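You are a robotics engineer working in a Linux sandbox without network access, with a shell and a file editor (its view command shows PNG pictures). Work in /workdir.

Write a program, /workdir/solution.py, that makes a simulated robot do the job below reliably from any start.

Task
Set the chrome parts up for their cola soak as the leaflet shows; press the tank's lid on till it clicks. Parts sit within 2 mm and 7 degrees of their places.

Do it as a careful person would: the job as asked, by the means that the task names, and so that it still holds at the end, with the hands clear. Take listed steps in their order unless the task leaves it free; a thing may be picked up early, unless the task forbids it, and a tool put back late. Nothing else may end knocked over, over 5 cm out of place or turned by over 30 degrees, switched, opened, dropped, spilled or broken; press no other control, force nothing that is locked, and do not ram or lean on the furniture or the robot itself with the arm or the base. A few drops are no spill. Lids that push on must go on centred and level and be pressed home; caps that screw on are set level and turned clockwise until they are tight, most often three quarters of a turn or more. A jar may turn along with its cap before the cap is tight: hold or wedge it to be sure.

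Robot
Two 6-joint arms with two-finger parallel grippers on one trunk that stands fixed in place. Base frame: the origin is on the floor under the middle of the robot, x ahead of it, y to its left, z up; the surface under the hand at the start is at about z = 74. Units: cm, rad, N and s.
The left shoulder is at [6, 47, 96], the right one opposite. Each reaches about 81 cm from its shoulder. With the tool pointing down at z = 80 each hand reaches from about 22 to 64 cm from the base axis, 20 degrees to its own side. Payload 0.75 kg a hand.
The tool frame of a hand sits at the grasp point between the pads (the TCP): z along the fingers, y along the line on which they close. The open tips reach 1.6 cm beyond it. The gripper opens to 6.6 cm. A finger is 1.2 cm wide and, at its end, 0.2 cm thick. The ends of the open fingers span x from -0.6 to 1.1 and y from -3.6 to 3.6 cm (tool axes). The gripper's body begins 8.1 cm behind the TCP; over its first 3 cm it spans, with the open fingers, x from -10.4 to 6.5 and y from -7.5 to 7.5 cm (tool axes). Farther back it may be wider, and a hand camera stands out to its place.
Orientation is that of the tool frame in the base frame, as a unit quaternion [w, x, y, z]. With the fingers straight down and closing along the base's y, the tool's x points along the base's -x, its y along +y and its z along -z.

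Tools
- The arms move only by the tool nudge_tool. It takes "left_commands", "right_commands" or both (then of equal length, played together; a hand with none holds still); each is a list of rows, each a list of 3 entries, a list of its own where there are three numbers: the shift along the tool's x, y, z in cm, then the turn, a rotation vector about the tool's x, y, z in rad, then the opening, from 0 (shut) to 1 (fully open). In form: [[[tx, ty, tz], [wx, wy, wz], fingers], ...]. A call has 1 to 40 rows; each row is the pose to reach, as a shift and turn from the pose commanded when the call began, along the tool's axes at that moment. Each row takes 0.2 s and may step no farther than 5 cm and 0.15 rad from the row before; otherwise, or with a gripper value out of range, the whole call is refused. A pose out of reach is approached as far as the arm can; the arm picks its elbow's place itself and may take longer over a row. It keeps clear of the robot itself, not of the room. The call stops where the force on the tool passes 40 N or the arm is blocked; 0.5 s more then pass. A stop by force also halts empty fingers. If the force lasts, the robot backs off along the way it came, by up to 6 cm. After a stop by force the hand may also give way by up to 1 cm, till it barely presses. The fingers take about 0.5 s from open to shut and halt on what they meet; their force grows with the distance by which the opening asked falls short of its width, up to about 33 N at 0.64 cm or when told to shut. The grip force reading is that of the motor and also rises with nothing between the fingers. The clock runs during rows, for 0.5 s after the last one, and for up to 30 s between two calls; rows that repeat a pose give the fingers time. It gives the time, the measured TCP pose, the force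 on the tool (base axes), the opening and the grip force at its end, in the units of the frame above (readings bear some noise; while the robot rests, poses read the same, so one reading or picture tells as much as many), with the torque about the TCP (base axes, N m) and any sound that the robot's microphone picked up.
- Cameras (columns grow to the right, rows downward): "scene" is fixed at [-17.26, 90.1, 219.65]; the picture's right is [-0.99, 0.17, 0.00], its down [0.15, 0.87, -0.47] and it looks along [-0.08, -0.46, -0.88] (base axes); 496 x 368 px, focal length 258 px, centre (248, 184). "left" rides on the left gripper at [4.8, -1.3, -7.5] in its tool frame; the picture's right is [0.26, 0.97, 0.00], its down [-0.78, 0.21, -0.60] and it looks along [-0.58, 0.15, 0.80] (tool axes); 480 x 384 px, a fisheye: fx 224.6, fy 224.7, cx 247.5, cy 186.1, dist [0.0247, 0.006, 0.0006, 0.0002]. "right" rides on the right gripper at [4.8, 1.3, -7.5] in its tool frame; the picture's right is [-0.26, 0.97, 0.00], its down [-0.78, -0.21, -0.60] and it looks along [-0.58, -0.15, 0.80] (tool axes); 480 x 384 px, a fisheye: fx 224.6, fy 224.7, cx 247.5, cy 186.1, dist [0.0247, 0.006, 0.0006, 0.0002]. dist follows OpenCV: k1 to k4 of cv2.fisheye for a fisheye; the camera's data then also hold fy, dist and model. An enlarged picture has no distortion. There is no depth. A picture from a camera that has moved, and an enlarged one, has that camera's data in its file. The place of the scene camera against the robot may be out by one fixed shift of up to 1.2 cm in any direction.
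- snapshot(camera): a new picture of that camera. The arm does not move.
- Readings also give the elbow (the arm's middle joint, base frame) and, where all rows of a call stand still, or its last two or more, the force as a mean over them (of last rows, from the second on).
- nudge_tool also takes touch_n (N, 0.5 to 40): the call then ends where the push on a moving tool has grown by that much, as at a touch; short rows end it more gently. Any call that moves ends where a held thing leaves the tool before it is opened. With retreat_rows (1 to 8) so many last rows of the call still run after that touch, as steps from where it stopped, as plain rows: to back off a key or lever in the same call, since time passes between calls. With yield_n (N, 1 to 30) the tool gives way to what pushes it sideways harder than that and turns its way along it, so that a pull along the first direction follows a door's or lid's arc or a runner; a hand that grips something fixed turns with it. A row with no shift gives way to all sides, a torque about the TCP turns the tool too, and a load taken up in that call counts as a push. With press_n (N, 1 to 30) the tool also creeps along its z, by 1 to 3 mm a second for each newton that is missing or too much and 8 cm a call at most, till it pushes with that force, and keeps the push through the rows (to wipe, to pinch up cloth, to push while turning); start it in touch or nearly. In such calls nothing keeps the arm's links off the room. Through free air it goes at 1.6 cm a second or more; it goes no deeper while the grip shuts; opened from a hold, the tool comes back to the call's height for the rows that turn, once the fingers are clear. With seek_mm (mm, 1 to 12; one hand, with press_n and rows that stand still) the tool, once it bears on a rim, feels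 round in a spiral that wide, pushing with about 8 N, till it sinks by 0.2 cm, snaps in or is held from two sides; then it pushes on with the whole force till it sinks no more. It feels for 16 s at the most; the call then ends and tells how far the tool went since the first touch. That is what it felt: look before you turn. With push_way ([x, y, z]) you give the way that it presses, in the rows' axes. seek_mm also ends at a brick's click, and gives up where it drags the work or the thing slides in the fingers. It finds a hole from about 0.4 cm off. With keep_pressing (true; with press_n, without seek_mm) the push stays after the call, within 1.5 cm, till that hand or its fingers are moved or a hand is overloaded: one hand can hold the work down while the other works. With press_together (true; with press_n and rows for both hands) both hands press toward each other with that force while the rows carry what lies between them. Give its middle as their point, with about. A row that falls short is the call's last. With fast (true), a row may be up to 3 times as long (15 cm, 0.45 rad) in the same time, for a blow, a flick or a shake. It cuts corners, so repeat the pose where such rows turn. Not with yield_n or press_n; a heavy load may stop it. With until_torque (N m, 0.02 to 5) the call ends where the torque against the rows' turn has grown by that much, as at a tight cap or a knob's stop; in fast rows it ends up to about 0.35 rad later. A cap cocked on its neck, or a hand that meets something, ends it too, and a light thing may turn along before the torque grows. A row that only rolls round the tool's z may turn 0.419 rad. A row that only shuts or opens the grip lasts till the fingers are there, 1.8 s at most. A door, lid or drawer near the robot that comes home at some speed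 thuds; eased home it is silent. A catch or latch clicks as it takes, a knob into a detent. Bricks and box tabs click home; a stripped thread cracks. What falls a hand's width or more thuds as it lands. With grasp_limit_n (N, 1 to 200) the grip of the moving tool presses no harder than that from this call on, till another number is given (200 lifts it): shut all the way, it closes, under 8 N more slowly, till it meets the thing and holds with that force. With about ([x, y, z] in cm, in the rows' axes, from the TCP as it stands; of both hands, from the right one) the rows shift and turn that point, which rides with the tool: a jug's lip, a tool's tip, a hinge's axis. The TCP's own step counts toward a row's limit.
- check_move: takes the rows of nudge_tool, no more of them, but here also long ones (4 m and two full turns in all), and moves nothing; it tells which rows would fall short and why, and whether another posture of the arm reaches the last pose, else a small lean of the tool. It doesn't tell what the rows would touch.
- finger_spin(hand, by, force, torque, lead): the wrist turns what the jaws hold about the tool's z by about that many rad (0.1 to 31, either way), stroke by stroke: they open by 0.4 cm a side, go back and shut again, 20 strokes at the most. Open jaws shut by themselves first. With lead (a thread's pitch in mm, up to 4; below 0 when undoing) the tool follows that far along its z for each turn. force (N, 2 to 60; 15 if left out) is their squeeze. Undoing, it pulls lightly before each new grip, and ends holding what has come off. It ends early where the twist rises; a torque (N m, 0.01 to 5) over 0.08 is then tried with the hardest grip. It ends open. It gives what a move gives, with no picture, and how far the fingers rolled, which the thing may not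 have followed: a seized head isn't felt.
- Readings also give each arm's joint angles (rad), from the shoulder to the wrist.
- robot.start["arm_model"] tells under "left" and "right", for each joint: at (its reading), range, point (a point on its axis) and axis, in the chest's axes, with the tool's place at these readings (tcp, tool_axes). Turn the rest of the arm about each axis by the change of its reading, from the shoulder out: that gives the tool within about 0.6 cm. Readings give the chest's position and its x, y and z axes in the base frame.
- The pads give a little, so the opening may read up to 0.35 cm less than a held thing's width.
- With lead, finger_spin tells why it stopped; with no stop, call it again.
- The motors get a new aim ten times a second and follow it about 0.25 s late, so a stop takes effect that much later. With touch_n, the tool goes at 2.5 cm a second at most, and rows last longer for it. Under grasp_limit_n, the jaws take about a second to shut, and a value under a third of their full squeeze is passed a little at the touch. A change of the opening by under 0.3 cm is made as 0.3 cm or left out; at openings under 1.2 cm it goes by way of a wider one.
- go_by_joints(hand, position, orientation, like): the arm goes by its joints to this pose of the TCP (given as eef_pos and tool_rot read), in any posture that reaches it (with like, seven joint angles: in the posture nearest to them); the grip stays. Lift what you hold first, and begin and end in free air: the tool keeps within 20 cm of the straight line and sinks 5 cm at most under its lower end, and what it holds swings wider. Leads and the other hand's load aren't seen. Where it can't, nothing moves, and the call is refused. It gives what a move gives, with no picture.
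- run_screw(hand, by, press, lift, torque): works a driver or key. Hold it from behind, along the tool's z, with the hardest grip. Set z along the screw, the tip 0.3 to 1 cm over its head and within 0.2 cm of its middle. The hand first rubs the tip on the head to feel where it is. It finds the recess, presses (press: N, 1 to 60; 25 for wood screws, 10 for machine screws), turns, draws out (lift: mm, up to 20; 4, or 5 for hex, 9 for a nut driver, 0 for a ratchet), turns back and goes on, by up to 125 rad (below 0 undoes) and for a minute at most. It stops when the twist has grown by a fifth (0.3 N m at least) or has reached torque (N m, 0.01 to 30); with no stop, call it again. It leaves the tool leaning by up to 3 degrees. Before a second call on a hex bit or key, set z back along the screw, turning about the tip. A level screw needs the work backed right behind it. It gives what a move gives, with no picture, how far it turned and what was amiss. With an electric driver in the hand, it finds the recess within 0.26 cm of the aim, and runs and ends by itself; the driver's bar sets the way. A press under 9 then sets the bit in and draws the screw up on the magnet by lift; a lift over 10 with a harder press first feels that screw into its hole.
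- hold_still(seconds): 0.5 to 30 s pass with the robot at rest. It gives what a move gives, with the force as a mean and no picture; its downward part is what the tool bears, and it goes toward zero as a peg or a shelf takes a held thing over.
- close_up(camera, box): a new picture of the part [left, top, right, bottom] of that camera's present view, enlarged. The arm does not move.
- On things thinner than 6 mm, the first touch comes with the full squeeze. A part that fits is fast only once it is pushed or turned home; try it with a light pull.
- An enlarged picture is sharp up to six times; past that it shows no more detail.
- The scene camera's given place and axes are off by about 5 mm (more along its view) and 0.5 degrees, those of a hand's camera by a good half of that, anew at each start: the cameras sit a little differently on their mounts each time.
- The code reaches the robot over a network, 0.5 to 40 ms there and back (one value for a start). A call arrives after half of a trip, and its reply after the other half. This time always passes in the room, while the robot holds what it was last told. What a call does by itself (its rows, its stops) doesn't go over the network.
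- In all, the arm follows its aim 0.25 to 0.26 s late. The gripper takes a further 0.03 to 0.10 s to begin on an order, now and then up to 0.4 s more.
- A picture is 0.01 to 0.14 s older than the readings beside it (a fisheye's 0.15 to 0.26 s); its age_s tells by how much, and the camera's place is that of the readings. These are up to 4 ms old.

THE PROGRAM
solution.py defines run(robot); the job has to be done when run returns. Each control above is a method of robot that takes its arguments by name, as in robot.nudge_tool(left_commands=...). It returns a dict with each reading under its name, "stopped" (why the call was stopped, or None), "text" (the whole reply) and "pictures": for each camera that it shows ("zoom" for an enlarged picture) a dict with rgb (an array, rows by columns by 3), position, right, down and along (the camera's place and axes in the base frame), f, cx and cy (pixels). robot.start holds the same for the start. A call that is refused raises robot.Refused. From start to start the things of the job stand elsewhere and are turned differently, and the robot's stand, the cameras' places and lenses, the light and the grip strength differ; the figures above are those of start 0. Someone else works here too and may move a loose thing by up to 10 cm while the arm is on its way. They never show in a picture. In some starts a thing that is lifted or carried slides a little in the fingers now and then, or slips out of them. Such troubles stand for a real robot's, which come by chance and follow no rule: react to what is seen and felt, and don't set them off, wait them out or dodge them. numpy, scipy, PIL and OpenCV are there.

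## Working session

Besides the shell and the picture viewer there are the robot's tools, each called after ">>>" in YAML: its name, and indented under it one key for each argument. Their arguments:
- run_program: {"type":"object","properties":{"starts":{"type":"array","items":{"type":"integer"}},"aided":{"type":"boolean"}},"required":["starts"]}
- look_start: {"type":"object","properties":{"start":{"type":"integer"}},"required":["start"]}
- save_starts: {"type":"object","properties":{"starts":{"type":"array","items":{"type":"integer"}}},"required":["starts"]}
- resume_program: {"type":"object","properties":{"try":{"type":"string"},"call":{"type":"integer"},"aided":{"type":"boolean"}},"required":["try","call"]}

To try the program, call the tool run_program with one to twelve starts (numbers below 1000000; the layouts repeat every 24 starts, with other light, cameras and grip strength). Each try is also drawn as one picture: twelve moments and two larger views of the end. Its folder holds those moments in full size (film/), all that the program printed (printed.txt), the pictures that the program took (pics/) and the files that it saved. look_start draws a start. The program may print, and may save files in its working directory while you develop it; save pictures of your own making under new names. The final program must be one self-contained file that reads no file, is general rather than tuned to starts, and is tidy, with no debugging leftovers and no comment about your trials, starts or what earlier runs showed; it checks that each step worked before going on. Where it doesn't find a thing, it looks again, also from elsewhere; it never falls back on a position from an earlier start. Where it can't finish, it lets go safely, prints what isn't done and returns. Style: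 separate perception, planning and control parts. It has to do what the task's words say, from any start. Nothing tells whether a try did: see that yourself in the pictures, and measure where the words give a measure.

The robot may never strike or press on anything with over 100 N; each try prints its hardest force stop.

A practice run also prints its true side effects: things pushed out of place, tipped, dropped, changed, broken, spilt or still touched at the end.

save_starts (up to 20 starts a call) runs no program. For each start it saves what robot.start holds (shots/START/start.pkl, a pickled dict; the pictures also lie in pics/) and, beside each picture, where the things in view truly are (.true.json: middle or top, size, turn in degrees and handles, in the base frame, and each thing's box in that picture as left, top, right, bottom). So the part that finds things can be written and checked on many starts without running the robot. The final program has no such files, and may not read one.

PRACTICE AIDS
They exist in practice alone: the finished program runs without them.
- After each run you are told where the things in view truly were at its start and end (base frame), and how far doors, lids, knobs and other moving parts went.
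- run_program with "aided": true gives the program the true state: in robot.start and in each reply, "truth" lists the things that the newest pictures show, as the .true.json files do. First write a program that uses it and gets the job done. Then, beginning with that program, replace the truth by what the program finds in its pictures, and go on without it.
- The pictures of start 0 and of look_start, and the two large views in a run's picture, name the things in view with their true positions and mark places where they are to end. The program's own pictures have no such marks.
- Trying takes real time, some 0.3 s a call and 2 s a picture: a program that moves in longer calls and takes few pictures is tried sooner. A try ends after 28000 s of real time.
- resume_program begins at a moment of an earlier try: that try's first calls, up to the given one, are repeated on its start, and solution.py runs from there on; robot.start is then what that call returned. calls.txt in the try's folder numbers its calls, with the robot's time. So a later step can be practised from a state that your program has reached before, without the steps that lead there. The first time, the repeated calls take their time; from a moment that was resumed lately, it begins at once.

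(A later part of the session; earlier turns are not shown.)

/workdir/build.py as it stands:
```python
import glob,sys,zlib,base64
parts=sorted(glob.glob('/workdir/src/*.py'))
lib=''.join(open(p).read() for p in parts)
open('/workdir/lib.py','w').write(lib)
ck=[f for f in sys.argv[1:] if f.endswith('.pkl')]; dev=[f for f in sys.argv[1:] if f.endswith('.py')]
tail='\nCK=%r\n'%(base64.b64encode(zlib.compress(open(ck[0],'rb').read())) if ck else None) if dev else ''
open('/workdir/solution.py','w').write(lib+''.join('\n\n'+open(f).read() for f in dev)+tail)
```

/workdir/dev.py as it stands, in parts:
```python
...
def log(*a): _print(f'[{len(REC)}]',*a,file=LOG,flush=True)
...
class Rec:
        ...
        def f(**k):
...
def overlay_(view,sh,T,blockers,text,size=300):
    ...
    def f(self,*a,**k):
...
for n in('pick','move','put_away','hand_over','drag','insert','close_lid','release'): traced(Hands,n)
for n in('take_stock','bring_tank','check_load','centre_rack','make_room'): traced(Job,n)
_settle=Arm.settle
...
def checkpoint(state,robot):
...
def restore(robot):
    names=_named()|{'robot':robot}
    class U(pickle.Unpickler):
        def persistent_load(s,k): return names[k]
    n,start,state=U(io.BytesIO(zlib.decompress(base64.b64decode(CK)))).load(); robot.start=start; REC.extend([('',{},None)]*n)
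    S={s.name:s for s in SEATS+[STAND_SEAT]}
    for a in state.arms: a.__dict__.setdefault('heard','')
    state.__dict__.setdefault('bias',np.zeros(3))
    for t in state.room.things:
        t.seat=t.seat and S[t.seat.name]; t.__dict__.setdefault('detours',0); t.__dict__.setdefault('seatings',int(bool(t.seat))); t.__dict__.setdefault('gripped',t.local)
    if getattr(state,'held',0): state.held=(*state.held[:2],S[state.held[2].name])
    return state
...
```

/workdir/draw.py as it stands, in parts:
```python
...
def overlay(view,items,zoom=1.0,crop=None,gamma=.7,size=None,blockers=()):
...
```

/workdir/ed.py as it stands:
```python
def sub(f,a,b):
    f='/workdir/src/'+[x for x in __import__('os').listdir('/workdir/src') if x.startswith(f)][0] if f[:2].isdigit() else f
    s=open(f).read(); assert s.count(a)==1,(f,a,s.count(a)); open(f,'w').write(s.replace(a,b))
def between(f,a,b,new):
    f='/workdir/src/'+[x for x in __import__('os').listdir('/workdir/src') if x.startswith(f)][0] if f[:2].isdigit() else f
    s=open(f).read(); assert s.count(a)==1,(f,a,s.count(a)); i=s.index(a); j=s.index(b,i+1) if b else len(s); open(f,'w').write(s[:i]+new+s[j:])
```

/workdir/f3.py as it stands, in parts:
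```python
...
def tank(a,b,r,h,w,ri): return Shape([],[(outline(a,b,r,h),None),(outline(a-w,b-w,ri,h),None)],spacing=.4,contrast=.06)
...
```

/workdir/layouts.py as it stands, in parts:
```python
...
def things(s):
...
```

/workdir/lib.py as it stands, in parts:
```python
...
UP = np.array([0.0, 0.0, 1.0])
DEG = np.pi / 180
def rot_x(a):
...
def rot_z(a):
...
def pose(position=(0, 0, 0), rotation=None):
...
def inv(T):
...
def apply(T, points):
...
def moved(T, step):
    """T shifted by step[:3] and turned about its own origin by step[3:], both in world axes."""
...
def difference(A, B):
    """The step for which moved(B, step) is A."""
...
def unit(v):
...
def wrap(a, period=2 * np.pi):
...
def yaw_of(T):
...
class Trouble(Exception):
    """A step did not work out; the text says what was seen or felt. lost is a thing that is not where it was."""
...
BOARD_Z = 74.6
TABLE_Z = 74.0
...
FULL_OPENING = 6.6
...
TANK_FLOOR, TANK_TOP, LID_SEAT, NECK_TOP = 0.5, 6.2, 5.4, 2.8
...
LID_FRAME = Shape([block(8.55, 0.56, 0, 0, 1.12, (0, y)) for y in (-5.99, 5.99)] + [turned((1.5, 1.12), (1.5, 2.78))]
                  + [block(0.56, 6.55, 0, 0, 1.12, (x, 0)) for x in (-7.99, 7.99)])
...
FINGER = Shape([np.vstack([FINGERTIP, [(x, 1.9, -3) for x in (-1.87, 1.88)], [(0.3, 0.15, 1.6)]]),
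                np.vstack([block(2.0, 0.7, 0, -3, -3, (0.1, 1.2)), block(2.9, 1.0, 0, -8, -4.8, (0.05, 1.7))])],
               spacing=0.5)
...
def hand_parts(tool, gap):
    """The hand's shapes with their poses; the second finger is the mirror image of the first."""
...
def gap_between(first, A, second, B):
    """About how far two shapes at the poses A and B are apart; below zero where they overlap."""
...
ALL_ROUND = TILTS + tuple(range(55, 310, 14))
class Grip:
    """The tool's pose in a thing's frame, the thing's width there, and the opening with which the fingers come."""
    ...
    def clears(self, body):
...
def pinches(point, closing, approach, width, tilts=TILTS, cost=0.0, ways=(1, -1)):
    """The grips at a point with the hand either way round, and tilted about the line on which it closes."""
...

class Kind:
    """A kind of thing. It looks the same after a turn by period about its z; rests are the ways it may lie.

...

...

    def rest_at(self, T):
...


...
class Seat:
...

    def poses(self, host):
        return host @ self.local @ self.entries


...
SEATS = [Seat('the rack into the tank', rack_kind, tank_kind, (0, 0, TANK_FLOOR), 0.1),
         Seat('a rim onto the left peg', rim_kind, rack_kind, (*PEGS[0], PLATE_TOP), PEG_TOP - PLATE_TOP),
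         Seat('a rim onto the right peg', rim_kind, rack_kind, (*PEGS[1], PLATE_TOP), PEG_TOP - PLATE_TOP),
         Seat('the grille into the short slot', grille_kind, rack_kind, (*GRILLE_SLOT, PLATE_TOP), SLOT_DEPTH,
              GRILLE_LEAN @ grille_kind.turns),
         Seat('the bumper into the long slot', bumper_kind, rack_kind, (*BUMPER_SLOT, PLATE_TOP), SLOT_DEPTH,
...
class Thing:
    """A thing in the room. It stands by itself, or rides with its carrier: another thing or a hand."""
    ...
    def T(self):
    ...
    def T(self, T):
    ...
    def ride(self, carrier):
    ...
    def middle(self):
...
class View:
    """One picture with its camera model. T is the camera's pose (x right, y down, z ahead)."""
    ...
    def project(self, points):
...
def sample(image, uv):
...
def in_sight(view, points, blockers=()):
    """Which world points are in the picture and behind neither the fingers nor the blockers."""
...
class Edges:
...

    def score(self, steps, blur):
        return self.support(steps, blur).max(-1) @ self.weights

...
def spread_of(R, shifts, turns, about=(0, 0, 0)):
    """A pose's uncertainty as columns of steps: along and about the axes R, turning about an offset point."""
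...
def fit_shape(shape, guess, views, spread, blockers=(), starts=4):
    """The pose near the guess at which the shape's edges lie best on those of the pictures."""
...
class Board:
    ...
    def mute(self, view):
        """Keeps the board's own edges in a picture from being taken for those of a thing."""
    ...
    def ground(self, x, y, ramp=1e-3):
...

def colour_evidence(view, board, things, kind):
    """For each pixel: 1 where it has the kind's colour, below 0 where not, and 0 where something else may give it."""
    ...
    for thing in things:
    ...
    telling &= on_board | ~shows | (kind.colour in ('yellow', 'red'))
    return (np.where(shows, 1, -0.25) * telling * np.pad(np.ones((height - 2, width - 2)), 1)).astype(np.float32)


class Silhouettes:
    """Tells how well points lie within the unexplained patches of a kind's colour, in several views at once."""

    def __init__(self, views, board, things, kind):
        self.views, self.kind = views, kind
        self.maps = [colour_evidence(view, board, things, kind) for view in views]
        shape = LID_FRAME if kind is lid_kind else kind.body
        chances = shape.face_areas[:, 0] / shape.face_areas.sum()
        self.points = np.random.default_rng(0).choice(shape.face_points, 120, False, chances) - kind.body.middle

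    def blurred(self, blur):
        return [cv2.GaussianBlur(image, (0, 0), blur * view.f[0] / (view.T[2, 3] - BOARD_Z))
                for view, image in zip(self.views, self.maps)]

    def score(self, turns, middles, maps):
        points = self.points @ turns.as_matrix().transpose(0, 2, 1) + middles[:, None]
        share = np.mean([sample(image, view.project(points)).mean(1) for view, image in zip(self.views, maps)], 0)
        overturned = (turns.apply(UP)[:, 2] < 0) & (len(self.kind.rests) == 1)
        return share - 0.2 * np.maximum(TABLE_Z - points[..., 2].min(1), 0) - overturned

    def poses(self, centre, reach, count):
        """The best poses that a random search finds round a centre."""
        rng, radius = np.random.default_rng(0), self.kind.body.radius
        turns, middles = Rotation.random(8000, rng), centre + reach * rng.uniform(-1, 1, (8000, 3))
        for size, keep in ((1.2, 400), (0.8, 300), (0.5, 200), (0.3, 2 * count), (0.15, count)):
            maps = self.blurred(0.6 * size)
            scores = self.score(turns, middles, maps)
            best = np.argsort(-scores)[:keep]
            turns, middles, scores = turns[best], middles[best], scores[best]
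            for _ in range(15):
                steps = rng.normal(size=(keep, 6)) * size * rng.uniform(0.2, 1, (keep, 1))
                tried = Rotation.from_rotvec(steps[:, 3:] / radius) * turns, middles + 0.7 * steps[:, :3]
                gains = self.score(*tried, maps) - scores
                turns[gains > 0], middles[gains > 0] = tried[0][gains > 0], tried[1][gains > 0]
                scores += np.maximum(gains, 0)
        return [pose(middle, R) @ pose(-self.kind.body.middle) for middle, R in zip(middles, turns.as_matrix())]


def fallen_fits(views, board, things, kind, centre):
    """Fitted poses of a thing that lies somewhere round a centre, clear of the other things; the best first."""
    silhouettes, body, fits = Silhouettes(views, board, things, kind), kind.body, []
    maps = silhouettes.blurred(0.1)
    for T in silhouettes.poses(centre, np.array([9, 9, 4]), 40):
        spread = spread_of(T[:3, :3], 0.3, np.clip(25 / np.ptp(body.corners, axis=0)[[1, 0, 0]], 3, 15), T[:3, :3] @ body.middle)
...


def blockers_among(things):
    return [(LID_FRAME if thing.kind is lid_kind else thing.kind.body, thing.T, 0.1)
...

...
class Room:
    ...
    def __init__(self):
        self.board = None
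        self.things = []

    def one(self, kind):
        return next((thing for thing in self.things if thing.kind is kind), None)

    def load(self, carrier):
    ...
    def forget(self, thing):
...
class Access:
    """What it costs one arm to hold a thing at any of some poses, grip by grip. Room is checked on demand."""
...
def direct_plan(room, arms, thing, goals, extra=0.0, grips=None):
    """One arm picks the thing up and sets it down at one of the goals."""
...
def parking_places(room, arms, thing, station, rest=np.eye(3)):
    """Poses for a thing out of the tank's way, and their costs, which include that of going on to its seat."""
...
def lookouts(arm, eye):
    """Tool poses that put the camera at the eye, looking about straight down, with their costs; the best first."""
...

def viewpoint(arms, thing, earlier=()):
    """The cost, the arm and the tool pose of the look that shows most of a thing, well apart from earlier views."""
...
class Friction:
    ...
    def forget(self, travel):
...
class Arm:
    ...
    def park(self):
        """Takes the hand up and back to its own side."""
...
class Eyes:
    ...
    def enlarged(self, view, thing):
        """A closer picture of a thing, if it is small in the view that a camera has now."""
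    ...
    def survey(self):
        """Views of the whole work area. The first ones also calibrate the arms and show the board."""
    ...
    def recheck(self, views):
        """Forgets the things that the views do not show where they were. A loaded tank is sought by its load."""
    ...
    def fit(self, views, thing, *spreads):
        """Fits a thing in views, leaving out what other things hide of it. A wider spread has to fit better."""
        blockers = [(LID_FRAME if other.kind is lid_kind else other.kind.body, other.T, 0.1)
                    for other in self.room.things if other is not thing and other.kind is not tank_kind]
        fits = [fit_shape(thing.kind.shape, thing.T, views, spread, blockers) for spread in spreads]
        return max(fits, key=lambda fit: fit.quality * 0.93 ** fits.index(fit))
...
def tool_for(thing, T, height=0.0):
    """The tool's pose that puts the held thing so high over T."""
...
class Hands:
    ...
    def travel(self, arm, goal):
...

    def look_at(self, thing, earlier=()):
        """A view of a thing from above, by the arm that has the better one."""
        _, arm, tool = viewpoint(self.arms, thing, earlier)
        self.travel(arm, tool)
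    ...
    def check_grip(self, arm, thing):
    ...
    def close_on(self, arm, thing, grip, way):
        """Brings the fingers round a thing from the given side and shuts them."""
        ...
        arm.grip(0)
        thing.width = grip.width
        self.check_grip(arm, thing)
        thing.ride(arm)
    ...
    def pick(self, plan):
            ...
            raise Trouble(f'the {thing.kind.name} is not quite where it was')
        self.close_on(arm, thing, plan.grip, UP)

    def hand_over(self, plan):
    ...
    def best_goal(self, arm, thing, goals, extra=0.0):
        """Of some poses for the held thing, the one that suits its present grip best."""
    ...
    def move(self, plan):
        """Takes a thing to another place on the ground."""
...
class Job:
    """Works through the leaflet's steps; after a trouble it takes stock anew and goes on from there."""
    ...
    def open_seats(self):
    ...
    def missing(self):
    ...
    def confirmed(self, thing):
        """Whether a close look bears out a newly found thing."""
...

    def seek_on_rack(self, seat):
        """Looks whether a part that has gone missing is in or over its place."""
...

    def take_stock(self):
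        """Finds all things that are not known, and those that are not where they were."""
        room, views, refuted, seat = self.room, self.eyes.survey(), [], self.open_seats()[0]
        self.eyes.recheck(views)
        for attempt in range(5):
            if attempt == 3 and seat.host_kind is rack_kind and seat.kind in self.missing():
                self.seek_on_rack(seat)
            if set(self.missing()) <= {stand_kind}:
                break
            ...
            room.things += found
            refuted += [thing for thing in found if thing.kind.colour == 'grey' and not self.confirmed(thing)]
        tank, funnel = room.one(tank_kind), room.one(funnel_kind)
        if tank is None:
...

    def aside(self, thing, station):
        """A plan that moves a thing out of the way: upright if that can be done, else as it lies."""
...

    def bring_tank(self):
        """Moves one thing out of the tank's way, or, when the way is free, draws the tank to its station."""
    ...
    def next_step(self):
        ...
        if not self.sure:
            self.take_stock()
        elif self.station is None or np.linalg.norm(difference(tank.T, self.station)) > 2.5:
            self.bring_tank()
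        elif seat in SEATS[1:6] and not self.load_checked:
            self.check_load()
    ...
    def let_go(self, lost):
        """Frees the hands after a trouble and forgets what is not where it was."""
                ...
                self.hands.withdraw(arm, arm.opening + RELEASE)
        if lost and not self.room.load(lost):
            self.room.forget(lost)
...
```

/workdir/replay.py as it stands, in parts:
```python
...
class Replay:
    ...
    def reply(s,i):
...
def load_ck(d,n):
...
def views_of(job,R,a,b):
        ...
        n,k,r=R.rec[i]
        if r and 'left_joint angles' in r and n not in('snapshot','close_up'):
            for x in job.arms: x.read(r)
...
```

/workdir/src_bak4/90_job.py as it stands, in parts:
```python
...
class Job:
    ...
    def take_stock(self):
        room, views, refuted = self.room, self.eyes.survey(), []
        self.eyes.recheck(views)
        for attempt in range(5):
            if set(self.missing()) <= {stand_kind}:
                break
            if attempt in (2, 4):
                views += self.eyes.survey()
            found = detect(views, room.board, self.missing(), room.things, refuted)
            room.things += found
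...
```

View /workdir/v/a.jpg

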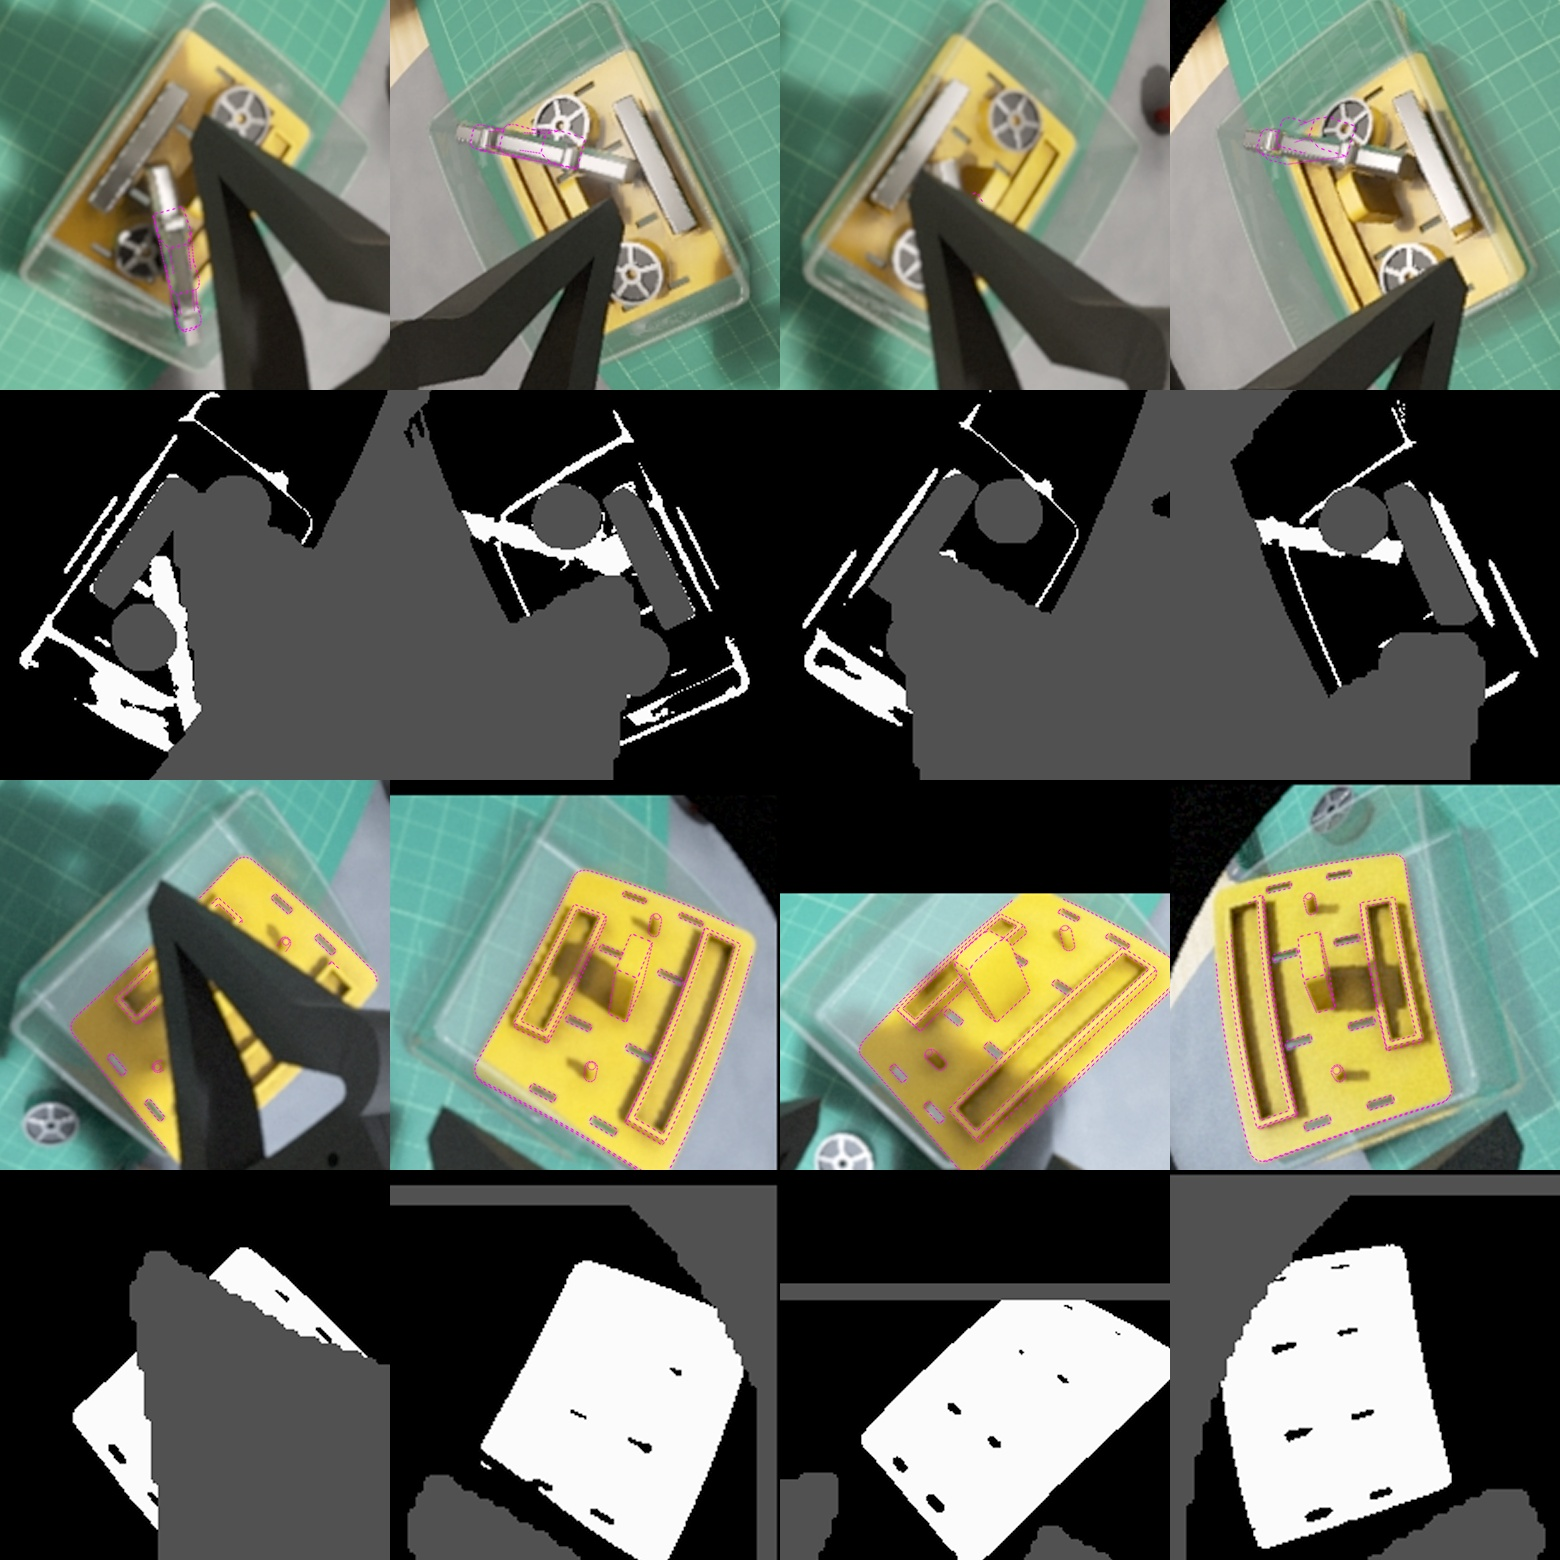

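```bash
cd /workdir && python3 - <<'E'
from ed import *
# grips for awkward poses
sub('25',"""class Kind:
""","""def awkward_grips(kind):
    \"\"\"More grips for a thing that has fallen into a cramped place: from all sides, and barely open as well.\"\"\"
    tilts, grips = range(-60, 61, 15), []
    for x, roll in itertools.product({grille_kind: (-2.9, -1.5, 0, 1.5, 2.9), bumper_kind: (-4.6, -2.7, 0, 2.7, 4.6)}.get(kind, ()),
                                     range(0, 360, 15)):
        R = rot_x(roll * DEG)
        section = kind.body.points[abs(kind.body.points[:, 0] - x) < 0.5] @ R
        low, high = section.min(0), section.max(0)
        for z in {(low[2] + high[2]) / 2, high[2] - 0.6} if roll % 90 == 0 else [(low[2] + high[2]) / 2]:
            grips += pinches(R @ [x, (low[1] + high[1]) / 2, z], R @ Y, -R @ UP, high[1] - low[1], tilts,
                             abs(x) / 5 + abs(wrap(roll, 90)) / 10)
    if kind is bumper_kind:
        grips += pinches((0, 0, 2.3), X, -UP, 6.2, ALL_ROUND, 1)
    if kind is rim_kind:
        grips += pinches((0, 0, 0.9), Y, -UP, 3.6, ALL_ROUND) + pinches((0.8, 0, 0.9), UP, -X, 1.8, tilts)
    grips += kind.grips
    tight = [Grip(grip.T, grip.width, grip.cost + 2) for grip in grips]
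    for grip in tight:
        grip.gap = grip.width + 0.6
    return [grip for grip in grips + tight if grip.gap <= FULL_OPENING and grip.clears(kind.body)]


class Kind:
""")
sub('60',"""        self.things = []

""","""        self.things = []
        self.heap = Thing(None, np.eye(4))  # carries what has fallen onto other things

""")
between('65',"def viewpoint(",None,'''def viewpoint(arms, thing, earlier=(), lift=0.0):
    """The cost, the arm and the tool pose of the look that shows most of a thing, well apart from earlier views."""
    points, options = apply(thing.T, thing.kind.shape.points[::3]), []
    top = max(points[:, 2].max(), BOARD_Z + TANK_TOP) + lift
    for arm, back, height, along in itertools.product(arms, (0, 4, 8, 12), (13.8, 16.8), (-7, 0, 7) if earlier else [0]):
        view, toward = View(arm.lens, None), unit((arm.kin.shoulder - thing.middle) * [1, 1, 0])
        eye = np.r_[thing.middle[:2], top + height] + back * toward + along * rot_z(yaw_of(thing.T)) @ X
        sameness = sum(max(0, 12 - np.linalg.norm(eye - other.T[:3, 3])) for other in earlier)
        for cost, tool in lookouts(arm, eye)[:12]:
            view.T = tool @ arm.cal.mount
            view.blockers = [(shape, T, 0.3) for shape, T in hand_parts(tool, FULL_OPENING)[:2]]
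            cost += np.linalg.norm((eye - thing.middle)[:2]) / 12 + height / 20 - 8 * in_sight(view, points).mean()
            options.append((cost + sameness, arm, tool))
    if not options:
        raise Trouble(f'no camera can get over the {thing.kind.name}')
    return min(options, key=lambda option: option[0])
''')
sub('75',"""        blockers = [(LID_FRAME if other.kind is lid_kind else other.kind.body, other.T, 0.1)
                    for other in self.room.things if other is not thing and other.kind is not tank_kind]
""","""        blockers = blockers_among([other for other in self.room.things if other is not thing])
""")
sub('80',"""    def look_at(self, thing, earlier=()):""","""    def look_at(self, thing, earlier=(), lift=0.0):""")
sub('80',"viewpoint(self.arms, thing, earlier)","viewpoint(self.arms, thing, earlier, lift)")
sub('80',"""        thing.width = grip.width
        self.check_grip""","""        fallen = thing.carrier is self.room.heap
        thing.width = np.clip(arm.opening + 0.2, 1, grip.gap - 0.2) if fallen else grip.width
        self.check_grip""")
sub('80',"""        self.close_on(arm, thing, plan.grip, UP)
""","""        closing = (thing.T @ inv(plan.grip.tipping) @ plan.grip.T)[:3, 1]
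        self.close_on(arm, thing, plan.grip, unit(UP - closing[2] * closing))
""")
between('90',"    def seek_on_rack(","    def take_stock(",'''    def search(self, kind):
        """Looks from several sides for a thing that has fallen into or onto the tank, and then closer."""
        room, target, closer = self.room, self.room.one(tank_kind), []
        for count, lift in ((4, 4.0), (3, 0.0)):
            views = []
            for _ in range(count):
                views.append(self.hands.look_at(target, views, lift))
                closer.append(self.eyes.enlarged(views[-1], target))
            fit = fallen_fits(closer, room.board, room.things, kind, room.one(tank_kind).middle)[0]
            if fit.quality < 0.02:
                return
            target = Thing(kind, fit.T)
        target.ride(room.heap)
        room.things.append(target)

''')
sub('90',"""        room, views, refuted, seat = self.room, self.eyes.survey(), [], self.open_seats()[0]
        self.eyes.recheck(views)
        for attempt in range(5):
            if attempt == 3 and seat.host_kind is rack_kind and seat.kind in self.missing():
                self.seek_on_rack(seat)
""","""        room, views, refuted = self.room, self.eyes.survey(), []
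        room.forget(room.heap)
        self.eyes.recheck(views)
        for attempt in range(5):
            for kind in self.missing() if attempt in (2, 4) and self.station is not None and room.one(tank_kind) else ():
                if kind.grips:
                    self.search(kind)
""")
sub('90',"""if thing.kind.colour == 'grey' and not self.confirmed(thing)]""","""
                        if (thing.kind.colour == 'grey' or self.station is not None) and not self.confirmed(thing)]""")
sub('90',"for thing in found \n","for thing in found\n")
between('90',"    def aside(","    def bring_tank(",'''    def aside(self, thing, station, grips=None):
        """A plan that moves a thing out of the way: upright if that can be done, else as it lies."""
        for rest in (np.eye(3), thing.kind.rest_at(thing.T), thing.T[:3, :3]):
            places = parking_places(self.room, self.arms, thing, station, rest)
            if plan := direct_plan(self.room, self.arms, thing, *places, grips):
                return plan

    def rescue(self, thing):
        """Lifts a fallen thing off the others and lays it on the ground."""
        grips = awkward_grips(thing.kind)
        grips = [plan.grip for arm in self.arms
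                 for plan in Access(self.room, arm, thing, thing.T @ thing.kind.turns, True, grips).options(20)]
        plan = grips and self.aside(thing, self.room.one(tank_kind).T, grips)
        if not plan:
            raise Trouble(f'no hand can get at the fallen {thing.kind.name}')
        self.hands.move(plan)
        self.sure = self.confirmed(thing)

''')
sub('90',"""            self.take_stock()
        elif self.station""","""            self.take_stock()
        elif seat is not SEATS[-1] and self.room.load(self.room.heap):
            self.rescue(self.room.load(self.room.heap)[0])
        elif self.station""")
sub('90',"if lost and not self.room.load(lost):","if lost and not self.room.load(lost) and (lost.loose or lost.kind is not lid_kind):")
sub('dev.py',"    state.__dict__.setdefault('bias',np.zeros(3))","    state.__dict__.setdefault('bias',np.zeros(3)); state.room.__dict__.setdefault('heap',Thing(None,np.eye(4)))")
sub('dev.py',"'centre_rack','make_room')","'centre_rack','make_room','rescue')")
E
cat >> t_a.py <<'E'
_se=Job.search
def search(self,kind,*a):
    log('SEARCH',kind.name); self.searching=kind; checkpoint(self,self.eyes.robot); self.searching=None; return _se(self,kind,*a)
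Job.search=search
_ff=fallen_fits
def fallen_fits(views,board,things,kind,centre):
    fits=_ff(views,board,things,kind,centre); tr=[(t['name'][-8:],t['centre']) for t in (TRUTH[0].truth or []) if 'centre' in t and kind.name in t['name']]
    log('FALLEN',kind.name,'%.3f'%fits[0].quality,np.round(fits[0].raw,2),apply(fits[0].T,kind.body.middle),'x',fits[0].T[:3,0],'z',fits[0].T[:3,2],tr)
    for v in views[-3:]: CROPS.append(overlay_(v,kind.shape,fits[0].T,[],f'{len(REC)} fallen {kind.name}'))
    pickle.dump(dict(kind=kind.name,centre=centre,board=vars(board),things=[(t.kind.name,t.T) for t in things],truth=TRUTH[0].truth,
        views=[dict(jpg=cv2.imencode('.png',v.rgb)[1],T=v.T,f=v.f,centre=v.centre,dist=v.dist,blockers=[('FINGER' if s is FINGER else 'WRIST',T,m) for s,T,m in v.blockers]) for v in views]),open(f'fallen{len(REC)}.pkl','wb'))
    return fits
TRUTH=[None]; _ri=Rec.__init__
def rinit(s,r): _ri(s,r); TRUTH[0]=s
Rec.__init__=rinit
E
cat > t_f.py <<'E'
# lets each thing fall once over the tank
DROPPED=set(); RNG=[None]
_sh2=Job.seat_held
def seat_held(self,arm,thing,seat,*a):
    if RNG[0] is None: RNG[0]=np.random.default_rng(int(abs(self.eyes.robot.start['left_force'][0])*1000+np.asarray(self.eyes.robot.start['pictures']['left']['rgb']).sum()%9973))
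    rng=RNG[0]
    if seat.name not in DROPPED and seat.kind.name in DROP:
        DROPPED.add(seat.name); H=self.hands; host=self.room.one(seat.host_kind); tank=self.room.one(tank_kind)
        goal=H.best_goal(arm,thing,seat.poses(host.T)); st=difference(thing.T,goal); d=np.linalg.norm(st[:2])
        off=rng.uniform(0,1)**1.3*min(d,7+(thing.kind.body.radius>7)*2); s=off/d
        goal=moved(goal,np.r_[st[:2]*s+rng.normal(size=2)*0.5,0,0,0,wrap(st[5],thing.kind.period or .3)*s+rng.normal()*.08])
        hover=max(seat.depth+2.5,BOARD_Z+TANK_TOP+1.4-goal[2,3])
        if seat.kind is funnel_kind: hover=max(hover,seat.depth+1.5)
        H.travel(arm,tool_for(thing,goal,hover)); log('DROP',thing.kind.name,'offset %.1f'%off)
        arm.grip(min(FULL_OPENING,thing.width+.8)); arm.grip(0); H.check_grip(arm,thing)
    return _sh2(self,arm,thing,seat,*a)
Job.seat_held=seat_held
DROP=('rack','rim','grille','bumper','lid','funnel')
_jr=Job.run
def jrun(self):
    fails=0
    for _ in range(120):
        if not self.open_seats(): break
        n=len(self.open_seats())
        try: self.next_step()
        except Exception as trouble:
            print('Trouble:',str(trouble)[:50]); fails+=1; self.sure=False; self.let_go(getattr(trouble,'lost',None))
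            if fails>=4: break
        if len(self.open_seats())<n: fails=0
    for arm in self.arms: arm.park()
    for seat in self.open_seats(): print('Not done:',seat.name)
Job.run=jrun
E
python3 - <<'E'
from ed import *
between('47',"    def score(","    def poses(",'''    def score(self, turns, middles, maps):
        """About the share of the thing's outline that is filled with its colour. Chrome has it where it mirrors the ceiling."""
        R = turns.as_matrix().transpose(0, 2, 1)
        points, normals, share = self.points @ R + middles[:, None], self.normals @ R, 0
        for view, image in zip(self.views, maps):
            toward = unit(view.T[:3, 3] - points)
            facing = np.maximum((normals * toward).sum(2), 0)
            if self.kind.colour == 'grey':
                facing *= np.clip(0.6 + 2 * (2 * facing * normals[..., 2] - toward[..., 2]), 0.15, 1)
            share += 4 * (facing * sample(image, view.project(points))).mean(1) / len(maps)
        overturned = (R[:, 2, 2] < 0) & (self.kind not in (bumper_kind, funnel_kind))
        return share - 0.2 * np.maximum(TABLE_Z - points[..., 2].min(1), 0) - overturned

''')
between('47',"        chances = shape","    def blurred(",'''        index = np.random.default_rng(0).choice(len(shape.face_points), 120, False, shape.face_areas[:, 0] / shape.face_areas.sum())
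        self.points, self.normals = shape.face_points[index] - kind.body.middle, shape.face_normals[index]

''')
sub('47',"np.where(shows, 1, -0.25)","np.where(shows, 1, -0.5)")
sub('47',"np.array([9, 9, 4])","np.array([9, 9, 5])")
sub('47',"blur * view.f[0] / (view.T[2, 3] - BOARD_Z)","blur * view.f[0] / (view.T[2, 3] - BOARD_Z - 3)")
E
python3 build.py; python3 q40.py; python3 -c "
from lib import *
import time
for k in (rim_kind,grille_kind,bumper_kind,rack_kind):
    t=time.time(); g=awkward_grips(k); print(k.name,len(g),time.time()-t)
"; python3 -c "
import pickle
D=pickle.load(open('/workdir/runs/036_start44/rec.pkl','rb')); print(D['start'].keys())"; cat shots/0/pics/*scene.true.json | head -c 1500
```

```text
time 3.695646286010742
0.017 [0.28 0.38 0.54] [46.04  5.4  77.76] [ 0.65 -0.69 -0.32] [-0.3   0.16 -0.94]
0.017 [0.28 0.4  0.55] [45.92  5.49 77.77] [-0.65  0.69  0.33] [-0.31  0.15 -0.94]
0.017 [0.27 0.4  0.55] [45.64  5.79 77.8 ] [-0.65  0.69  0.32] [-0.3   0.15 -0.94]
0.015 [0.3  0.38 0.57] [46.26  5.17 77.95] [ 0.68 -0.71 -0.2 ] [-0.2   0.08 -0.98]
0.015 [0.33 0.36 0.58] [46.24  5.24 77.44] [ 0.7  -0.71 -0.03] [-0.04  0.01 -1.  ]
0.015 [0.23 0.37 0.53] [46.36  5.35 79.18] [ 0.52 -0.61 -0.6 ] [-0.43  0.42 -0.8 ]
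0.013 [0.16 0.36 0.48] [45.43  5.86 78.63] [-0.55  0.51  0.66] [-0.7  -0.71 -0.03]
0.012 [0.23 0.33 0.54] [45.61  6.08 79.1 ] [-0.61  0.69  0.4 ] [-0.32  0.25 -0.91]
time 13.766521453857422
0.405 [0.33 1.23 0.  ] [44.34  7.35 80.14] [0.26 0.97 0.  ] [ 0.58 -0.16  0.8 ]
0.403 [0.33 1.23 0.  ] [44.34  7.35 80.15] [0.26 0.97 0.  ] [ 0.58 -0.16  0.8 ]
0.337 [0.31 1.23 0.14] [44.25  7.39 80.12] [ 0.25  0.97 -0.01] [ 0.57 -0.14  0.81]
0.247 [0.25 1.24 0.2 ] [44.1   7.4  79.82] [ 0.24  0.97 -0.04] [ 0.58 -0.11  0.81]
0.212 [0.2  1.26 0.16] [44.13  6.69 79.99] [ 0.25  0.97 -0.02] [ 0.6  -0.14  0.79]
0.207 [0.21 1.25 0.19] [42.8   8.01 78.66] [-0.26 -0.97  0.01] [ 0.24 -0.06  0.97]
0.206 [0.2  1.2  0.16] [43.95  7.64 79.36] [-0.24 -0.97  0.08] [ 0.41 -0.03  0.91]
0.194 [0.18 1.24 0.16] [42.34  7.11 77.91] [ 0.23  0.97 -0.05] [ 0.33 -0.03  0.94]
rim 292 0.09607672691345215
grille 5220 1.4173741340637207
bumper 4705 3.099881410598755
rack 104 0.10335206985473633
dict_keys(['stopped', 'text', 't', 'left_eef_pos', 'left_tool_rot', 'left_force', 'left_moment', 'left_opening', 'left_grasp_force', 'left_joint angles', 'left_elbow', 'right_eef_pos', 'right_tool_rot', 'right_force', 'right_moment', 'right_opening', 'right_grasp_force', 'right_joint angles', 'right_elbow', 'chest position', 'chest axes', 'pictures', 'arm_model'])
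{"time_s": 0.0, "things": [{"name": "yellow soak rack", "centre": [60.8, 24.9, 76.9], "size": [15.0, 11.0, 4.6], "yaw": 136.0, "tilt": 0, "foot_top_z": [74.6, 79.2], "box": [84, 208, 115, 235]}, {"name": "large chrome rim", "centre": [41.1, 30.7, 75.5], "size": [3.6, 3.4, 1.8], "yaw": -96.0, "tilt": 0, "foot_top_z": [74.6, 76.4], "box": [129, 221, 137, 228]}, {"name": "large chrome rim", "centre": [39.3, 19.1, 75.5], "size": [3.6, 3.4, 1.8], "yaw": -61.0, "tilt": 0, "foot_top_z": [74.6, 76.4], "box": [133, 202, 141, 209]}, {"name": "large chrome grille", "centre": [39.2, 25.6, 76.1], "size": [7.6, 1.2, 3.0], "yaw": 170.0, "tilt": 0, "foot_top_z": [74.6, 77.6], "box": [129, 213, 144, 217]}, {"name": "long chrome bumper", "centre": [35.8, -6.2, 75.7], "size": [11.2, 1.4, 2.7], "yaw": -53.0, "tilt": 6, "foot_top_z": [74.0, 77.5], "box": [137, 163, 150, 176]}, {"name": "small red funnel", "centre": [45.9, -10.6, 77.1], "size": [5.4, 5.4, 5.1], "yaw": 8.0, "tilt": 0, "foot_top_z": [74.6, 79.7], "box": [122, 159, 130, 167]}, {"name": "blue tank lid", "centre": [59.8, -22.5, 76.0], "size": [17.1, 13.1, 2.8], "yaw": -90.0, "tilt": 0, "foot_top_z": [74.6, 77.4], "box": [96, 142, 119, 167]}, {"name": "glass soak tank", "centre": [57.8, 1.0, 77.7], "size": [16.4, 12.4, 6.2], "yaw": -90.0, "tilt": 0, "foot_top_z": [74.6, 80.8], "box": [92, 176, 118, 198]}, {"name": "wooden funnel stand", "centre": [45.3, -20.5, 75.6], "size": [4.8, 4.6, 2.0], "yaw": -90.0, "tilt": 0, "foot_top_z": [74.6,
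```

```bash
cd /workdir && python3 - <<'E'
from ed import *
between('47',"class Silhouettes:","def blockers_among",'''class Silhouettes:
    """Tells how well a thing fills the unexplained patches of its colour, in several views at once."""

    def __init__(self, views, board, things, kind):
        self.views, self.kind, self.rng = views, kind, np.random.default_rng(0)
        evidence = [colour_evidence(view, board, things, kind) for view in views]
        self.maps = {size: [cv2.GaussianBlur(image, (0, 0), 0.6 * size * view.f[0] / (view.T[2, 3] - BOARD_Z - 3))
                            for view, image in zip(views, evidence)] for size in SEARCH_STEPS}
        shape = LID_FRAME if kind is lid_kind else kind.body
        index = self.rng.choice(len(shape.face_points), 120, False, shape.face_areas[:, 0] / shape.face_areas.sum())
        self.points, self.normals = shape.face_points[index], shape.face_normals[index]

    def score(self, poses, size=SEARCH_STEPS[-1]):
        """About the share of the outline that has the colour. Chrome has it only where it mirrors the ceiling."""
        turns = poses[:, :3, :3].transpose(0, 2, 1)
        points, normals, share = self.points @ turns + poses[:, None, :3, 3], self.normals @ turns, 0
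        for view, image in zip(self.views, self.maps[size]):
            toward = unit(view.T[:3, 3] - points)
            facing = np.maximum((normals * toward).sum(2), 0)
            if self.kind.colour == 'grey':
                facing *= np.clip(0.6 + 2 * (2 * facing * normals[..., 2] - toward[..., 2]), 0.15, 1)
            share += 4 * (facing * sample(image, view.project(points))).mean(1) / len(self.views)
        overturned = (poses[:, 2, 2] < 0) & (self.kind not in (bumper_kind, funnel_kind))
        return share - 0.2 * np.maximum(TABLE_Z - points[..., 2].min(1), 0) - overturned

    def placed(self, turns, middles):
        poses = np.tile(np.eye(4), (len(turns), 1, 1))
        poses[:, :3, :3], poses[:, :3, 3] = turns, middles - turns @ self.kind.body.middle
        return poses

    def improved(self, poses, size, count):
        """The best of some poses after a random climb with steps of about that size."""
        body, scores = self.kind.body, self.score(poses, size)
        best = np.argsort(-scores)[:count]
        poses, scores = poses[best], scores[best]
        for _ in range(15):
            steps = self.rng.normal(size=(len(poses), 6)) * size * self.rng.uniform(0.2, 1, (len(poses), 1))
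            tried = self.placed(Rotation.from_rotvec(steps[:, 3:] / body.radius).as_matrix() @ poses[:, :3, :3],
                                poses[:, :3] @ np.r_[body.middle, 1] + 0.7 * steps[:, :3])
            gains = self.score(tried, size) - scores
            poses[gains > 0] = tried[gains > 0]
            scores += np.maximum(gains, 0)
        return poses[np.argsort(-scores)]

    def poses(self, centre):
        """Poses round a centre that a random search finds, the best first."""
        poses = self.placed(Rotation.random(8000, self.rng).as_matrix(), centre + self.rng.uniform(-1, 1, (8000, 3)) * [9, 9, 5])
        for size in SEARCH_STEPS:
            poses = self.improved(poses, size, int(150 + 200 * size))
        return poses


def distinct(kind, poses, count, apart):
    """The indices of the first poses at which a thing looks different from all those before."""
    corners = kind.body.middle + np.vstack([np.eye(3), -np.eye(3)]) * np.ptp(kind.body.corners, axis=0) / 2
    kept, looks = [], np.zeros((0, 6, 3))
    for k, T in enumerate(poses):
        if len(kept) < count and (np.linalg.norm(looks - apply(T, corners), axis=2).max(1) > apart).all():
            kept.append(k)
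            looks = np.vstack([looks, [apply(T @ turn, corners) for turn in kind.turns]])
    return kept


def fallen_fits(views, board, things, kind, centre):
    """Fitted poses of a thing that lies somewhere round a centre, clear of the other things; the best first."""
    silhouettes, body, fits = Silhouettes(views, board, things, kind), kind.body, []
    variants = [pose(body.middle + x * X, rot_x(roll * DEG) @ rot_z(yaw)) @ pose(-body.middle)
                for roll in range(0, 360, 30) for yaw in (0, np.pi) for x in (-1, 0, 1)]
    poses = silhouettes.poses(centre)
    for _ in range(3):
        for T in poses[distinct(kind, poses, 25, 0.6)]:
            spread = spread_of(T[:3, :3], 0.3, np.clip(25 / np.ptp(body.corners, axis=0)[[1, 0, 0]], 3, 15), T[:3, :3] @ body.middle)
            fit = fit_shape(kind.shape, T, views, spread, blockers_among(things), 2)
            share = silhouettes.score(fit.T[None])[0]
            overlap = -min([gap_between(body, fit.T, thing.kind.body, thing.T) for thing in things] + [0])
            fit.raw = (fit.quality, share, overlap)
            fit.quality *= max(share, 0) * np.exp(-(overlap / 0.4) ** 2)
            fits.append(fit)
        fits.sort(key=lambda fit: -fit.quality)
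        poses = np.array([fits[k].T @ variant for k in distinct(kind, [fit.T for fit in fits], 3, 1) for variant in variants])
        poses = poses[np.argsort(-silhouettes.score(poses, SEARCH_STEPS[-2]))]
    return fits


''')
sub('47',"def colour_evidence(","SEARCH_STEPS = (1.2, 0.8, 0.5, 0.3, 0.15)\n\n\ndef colour_evidence(")
E
python3 build.py; cat > q41.py <<'E'
from replay import *
d='runs/036_start44'; job,R=load_ck(d,588); room=job.room; tank=room.one(tank_kind); views=[]
for a,b in ((588,600),(688-89,700)):
  if a==599: job,R=load_ck(d,599)
  for i,arm,v in views_of(job,R,a,b):
    if R.rec[i][0]=='close_up':
        c=View(R.reply(i)['pictures']['zoom'],v.T); c.blockers=v.blockers; room.board.mute(c); views.append(c)
print(len(views),views[0].rgb.shape)
kind=bumper_kind
t=time.time(); fits=fallen_fits(views[:2],room.board,room.things,kind,tank.middle); print('time',time.time()-t)
for k in distinct(kind,[f.T for f in fits],8,.5): f=fits[k]; print('%.3f'%f.quality,np.round(f.raw,2),apply(f.T,kind.body.middle),f.T[:3,0],f.T[:3,2])
S=Silhouettes(views,room.board,room.things,kind)
ims=[np.hstack([overlay(v,[(kind.shape,fits[0].T,(255,0,255))],zoom=1.3),cv2.resize(np.dstack([((m+.5)*160).astype(np.uint8)]*3),None,fx=1.3,fy=1.3)[:int(v.rgb.shape[0]*1.3),:int(v.rgb.shape[1]*1.3)]]) for v,m in zip(views[:2],S.maps[.15])]
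cv2.imwrite('v/a.jpg',np.vstack(ims)[...,::-1])
E
python3 q41.py
```

```text
4 (480, 480, 3)
time 5.1232850551605225
0.119 [0.29 0.41 0.  ] [41.58  1.11 77.47] [-0.07 -1.    0.04] [-0.99  0.07 -0.1 ]
0.113 [0.25 0.46 0.04] [41.5   0.11 77.54] [-0.07 -1.    0.05] [-0.99  0.07 -0.1 ]
0.099 [0.24 0.44 0.08] [40.92  3.32 77.08] [0.06 1.   0.02] [ 0.99 -0.07  0.08]
0.092 [0.25 0.37 0.  ] [41.68  1.1  77.11] [-0.06 -1.   -0.04] [-1.    0.06 -0.01]
0.090 [0.25 0.42 0.15] [41.13  1.16 77.47] [ 0.07  1.   -0.02] [-1.    0.07  0.03]
0.090 [0.24 0.4  0.08] [40.85  2.3  77.02] [0.07 1.   0.  ] [ 0.99 -0.07  0.09]
0.085 [0.24 0.41 0.15] [41.13  1.16 77.27] [-0.07 -1.   -0.04] [-1.    0.07  0.03]
0.084 [0.21 0.45 0.15] [41.08  0.39 77.56] [-0.07 -1.    0.05] [-1.    0.07  0.03]
```

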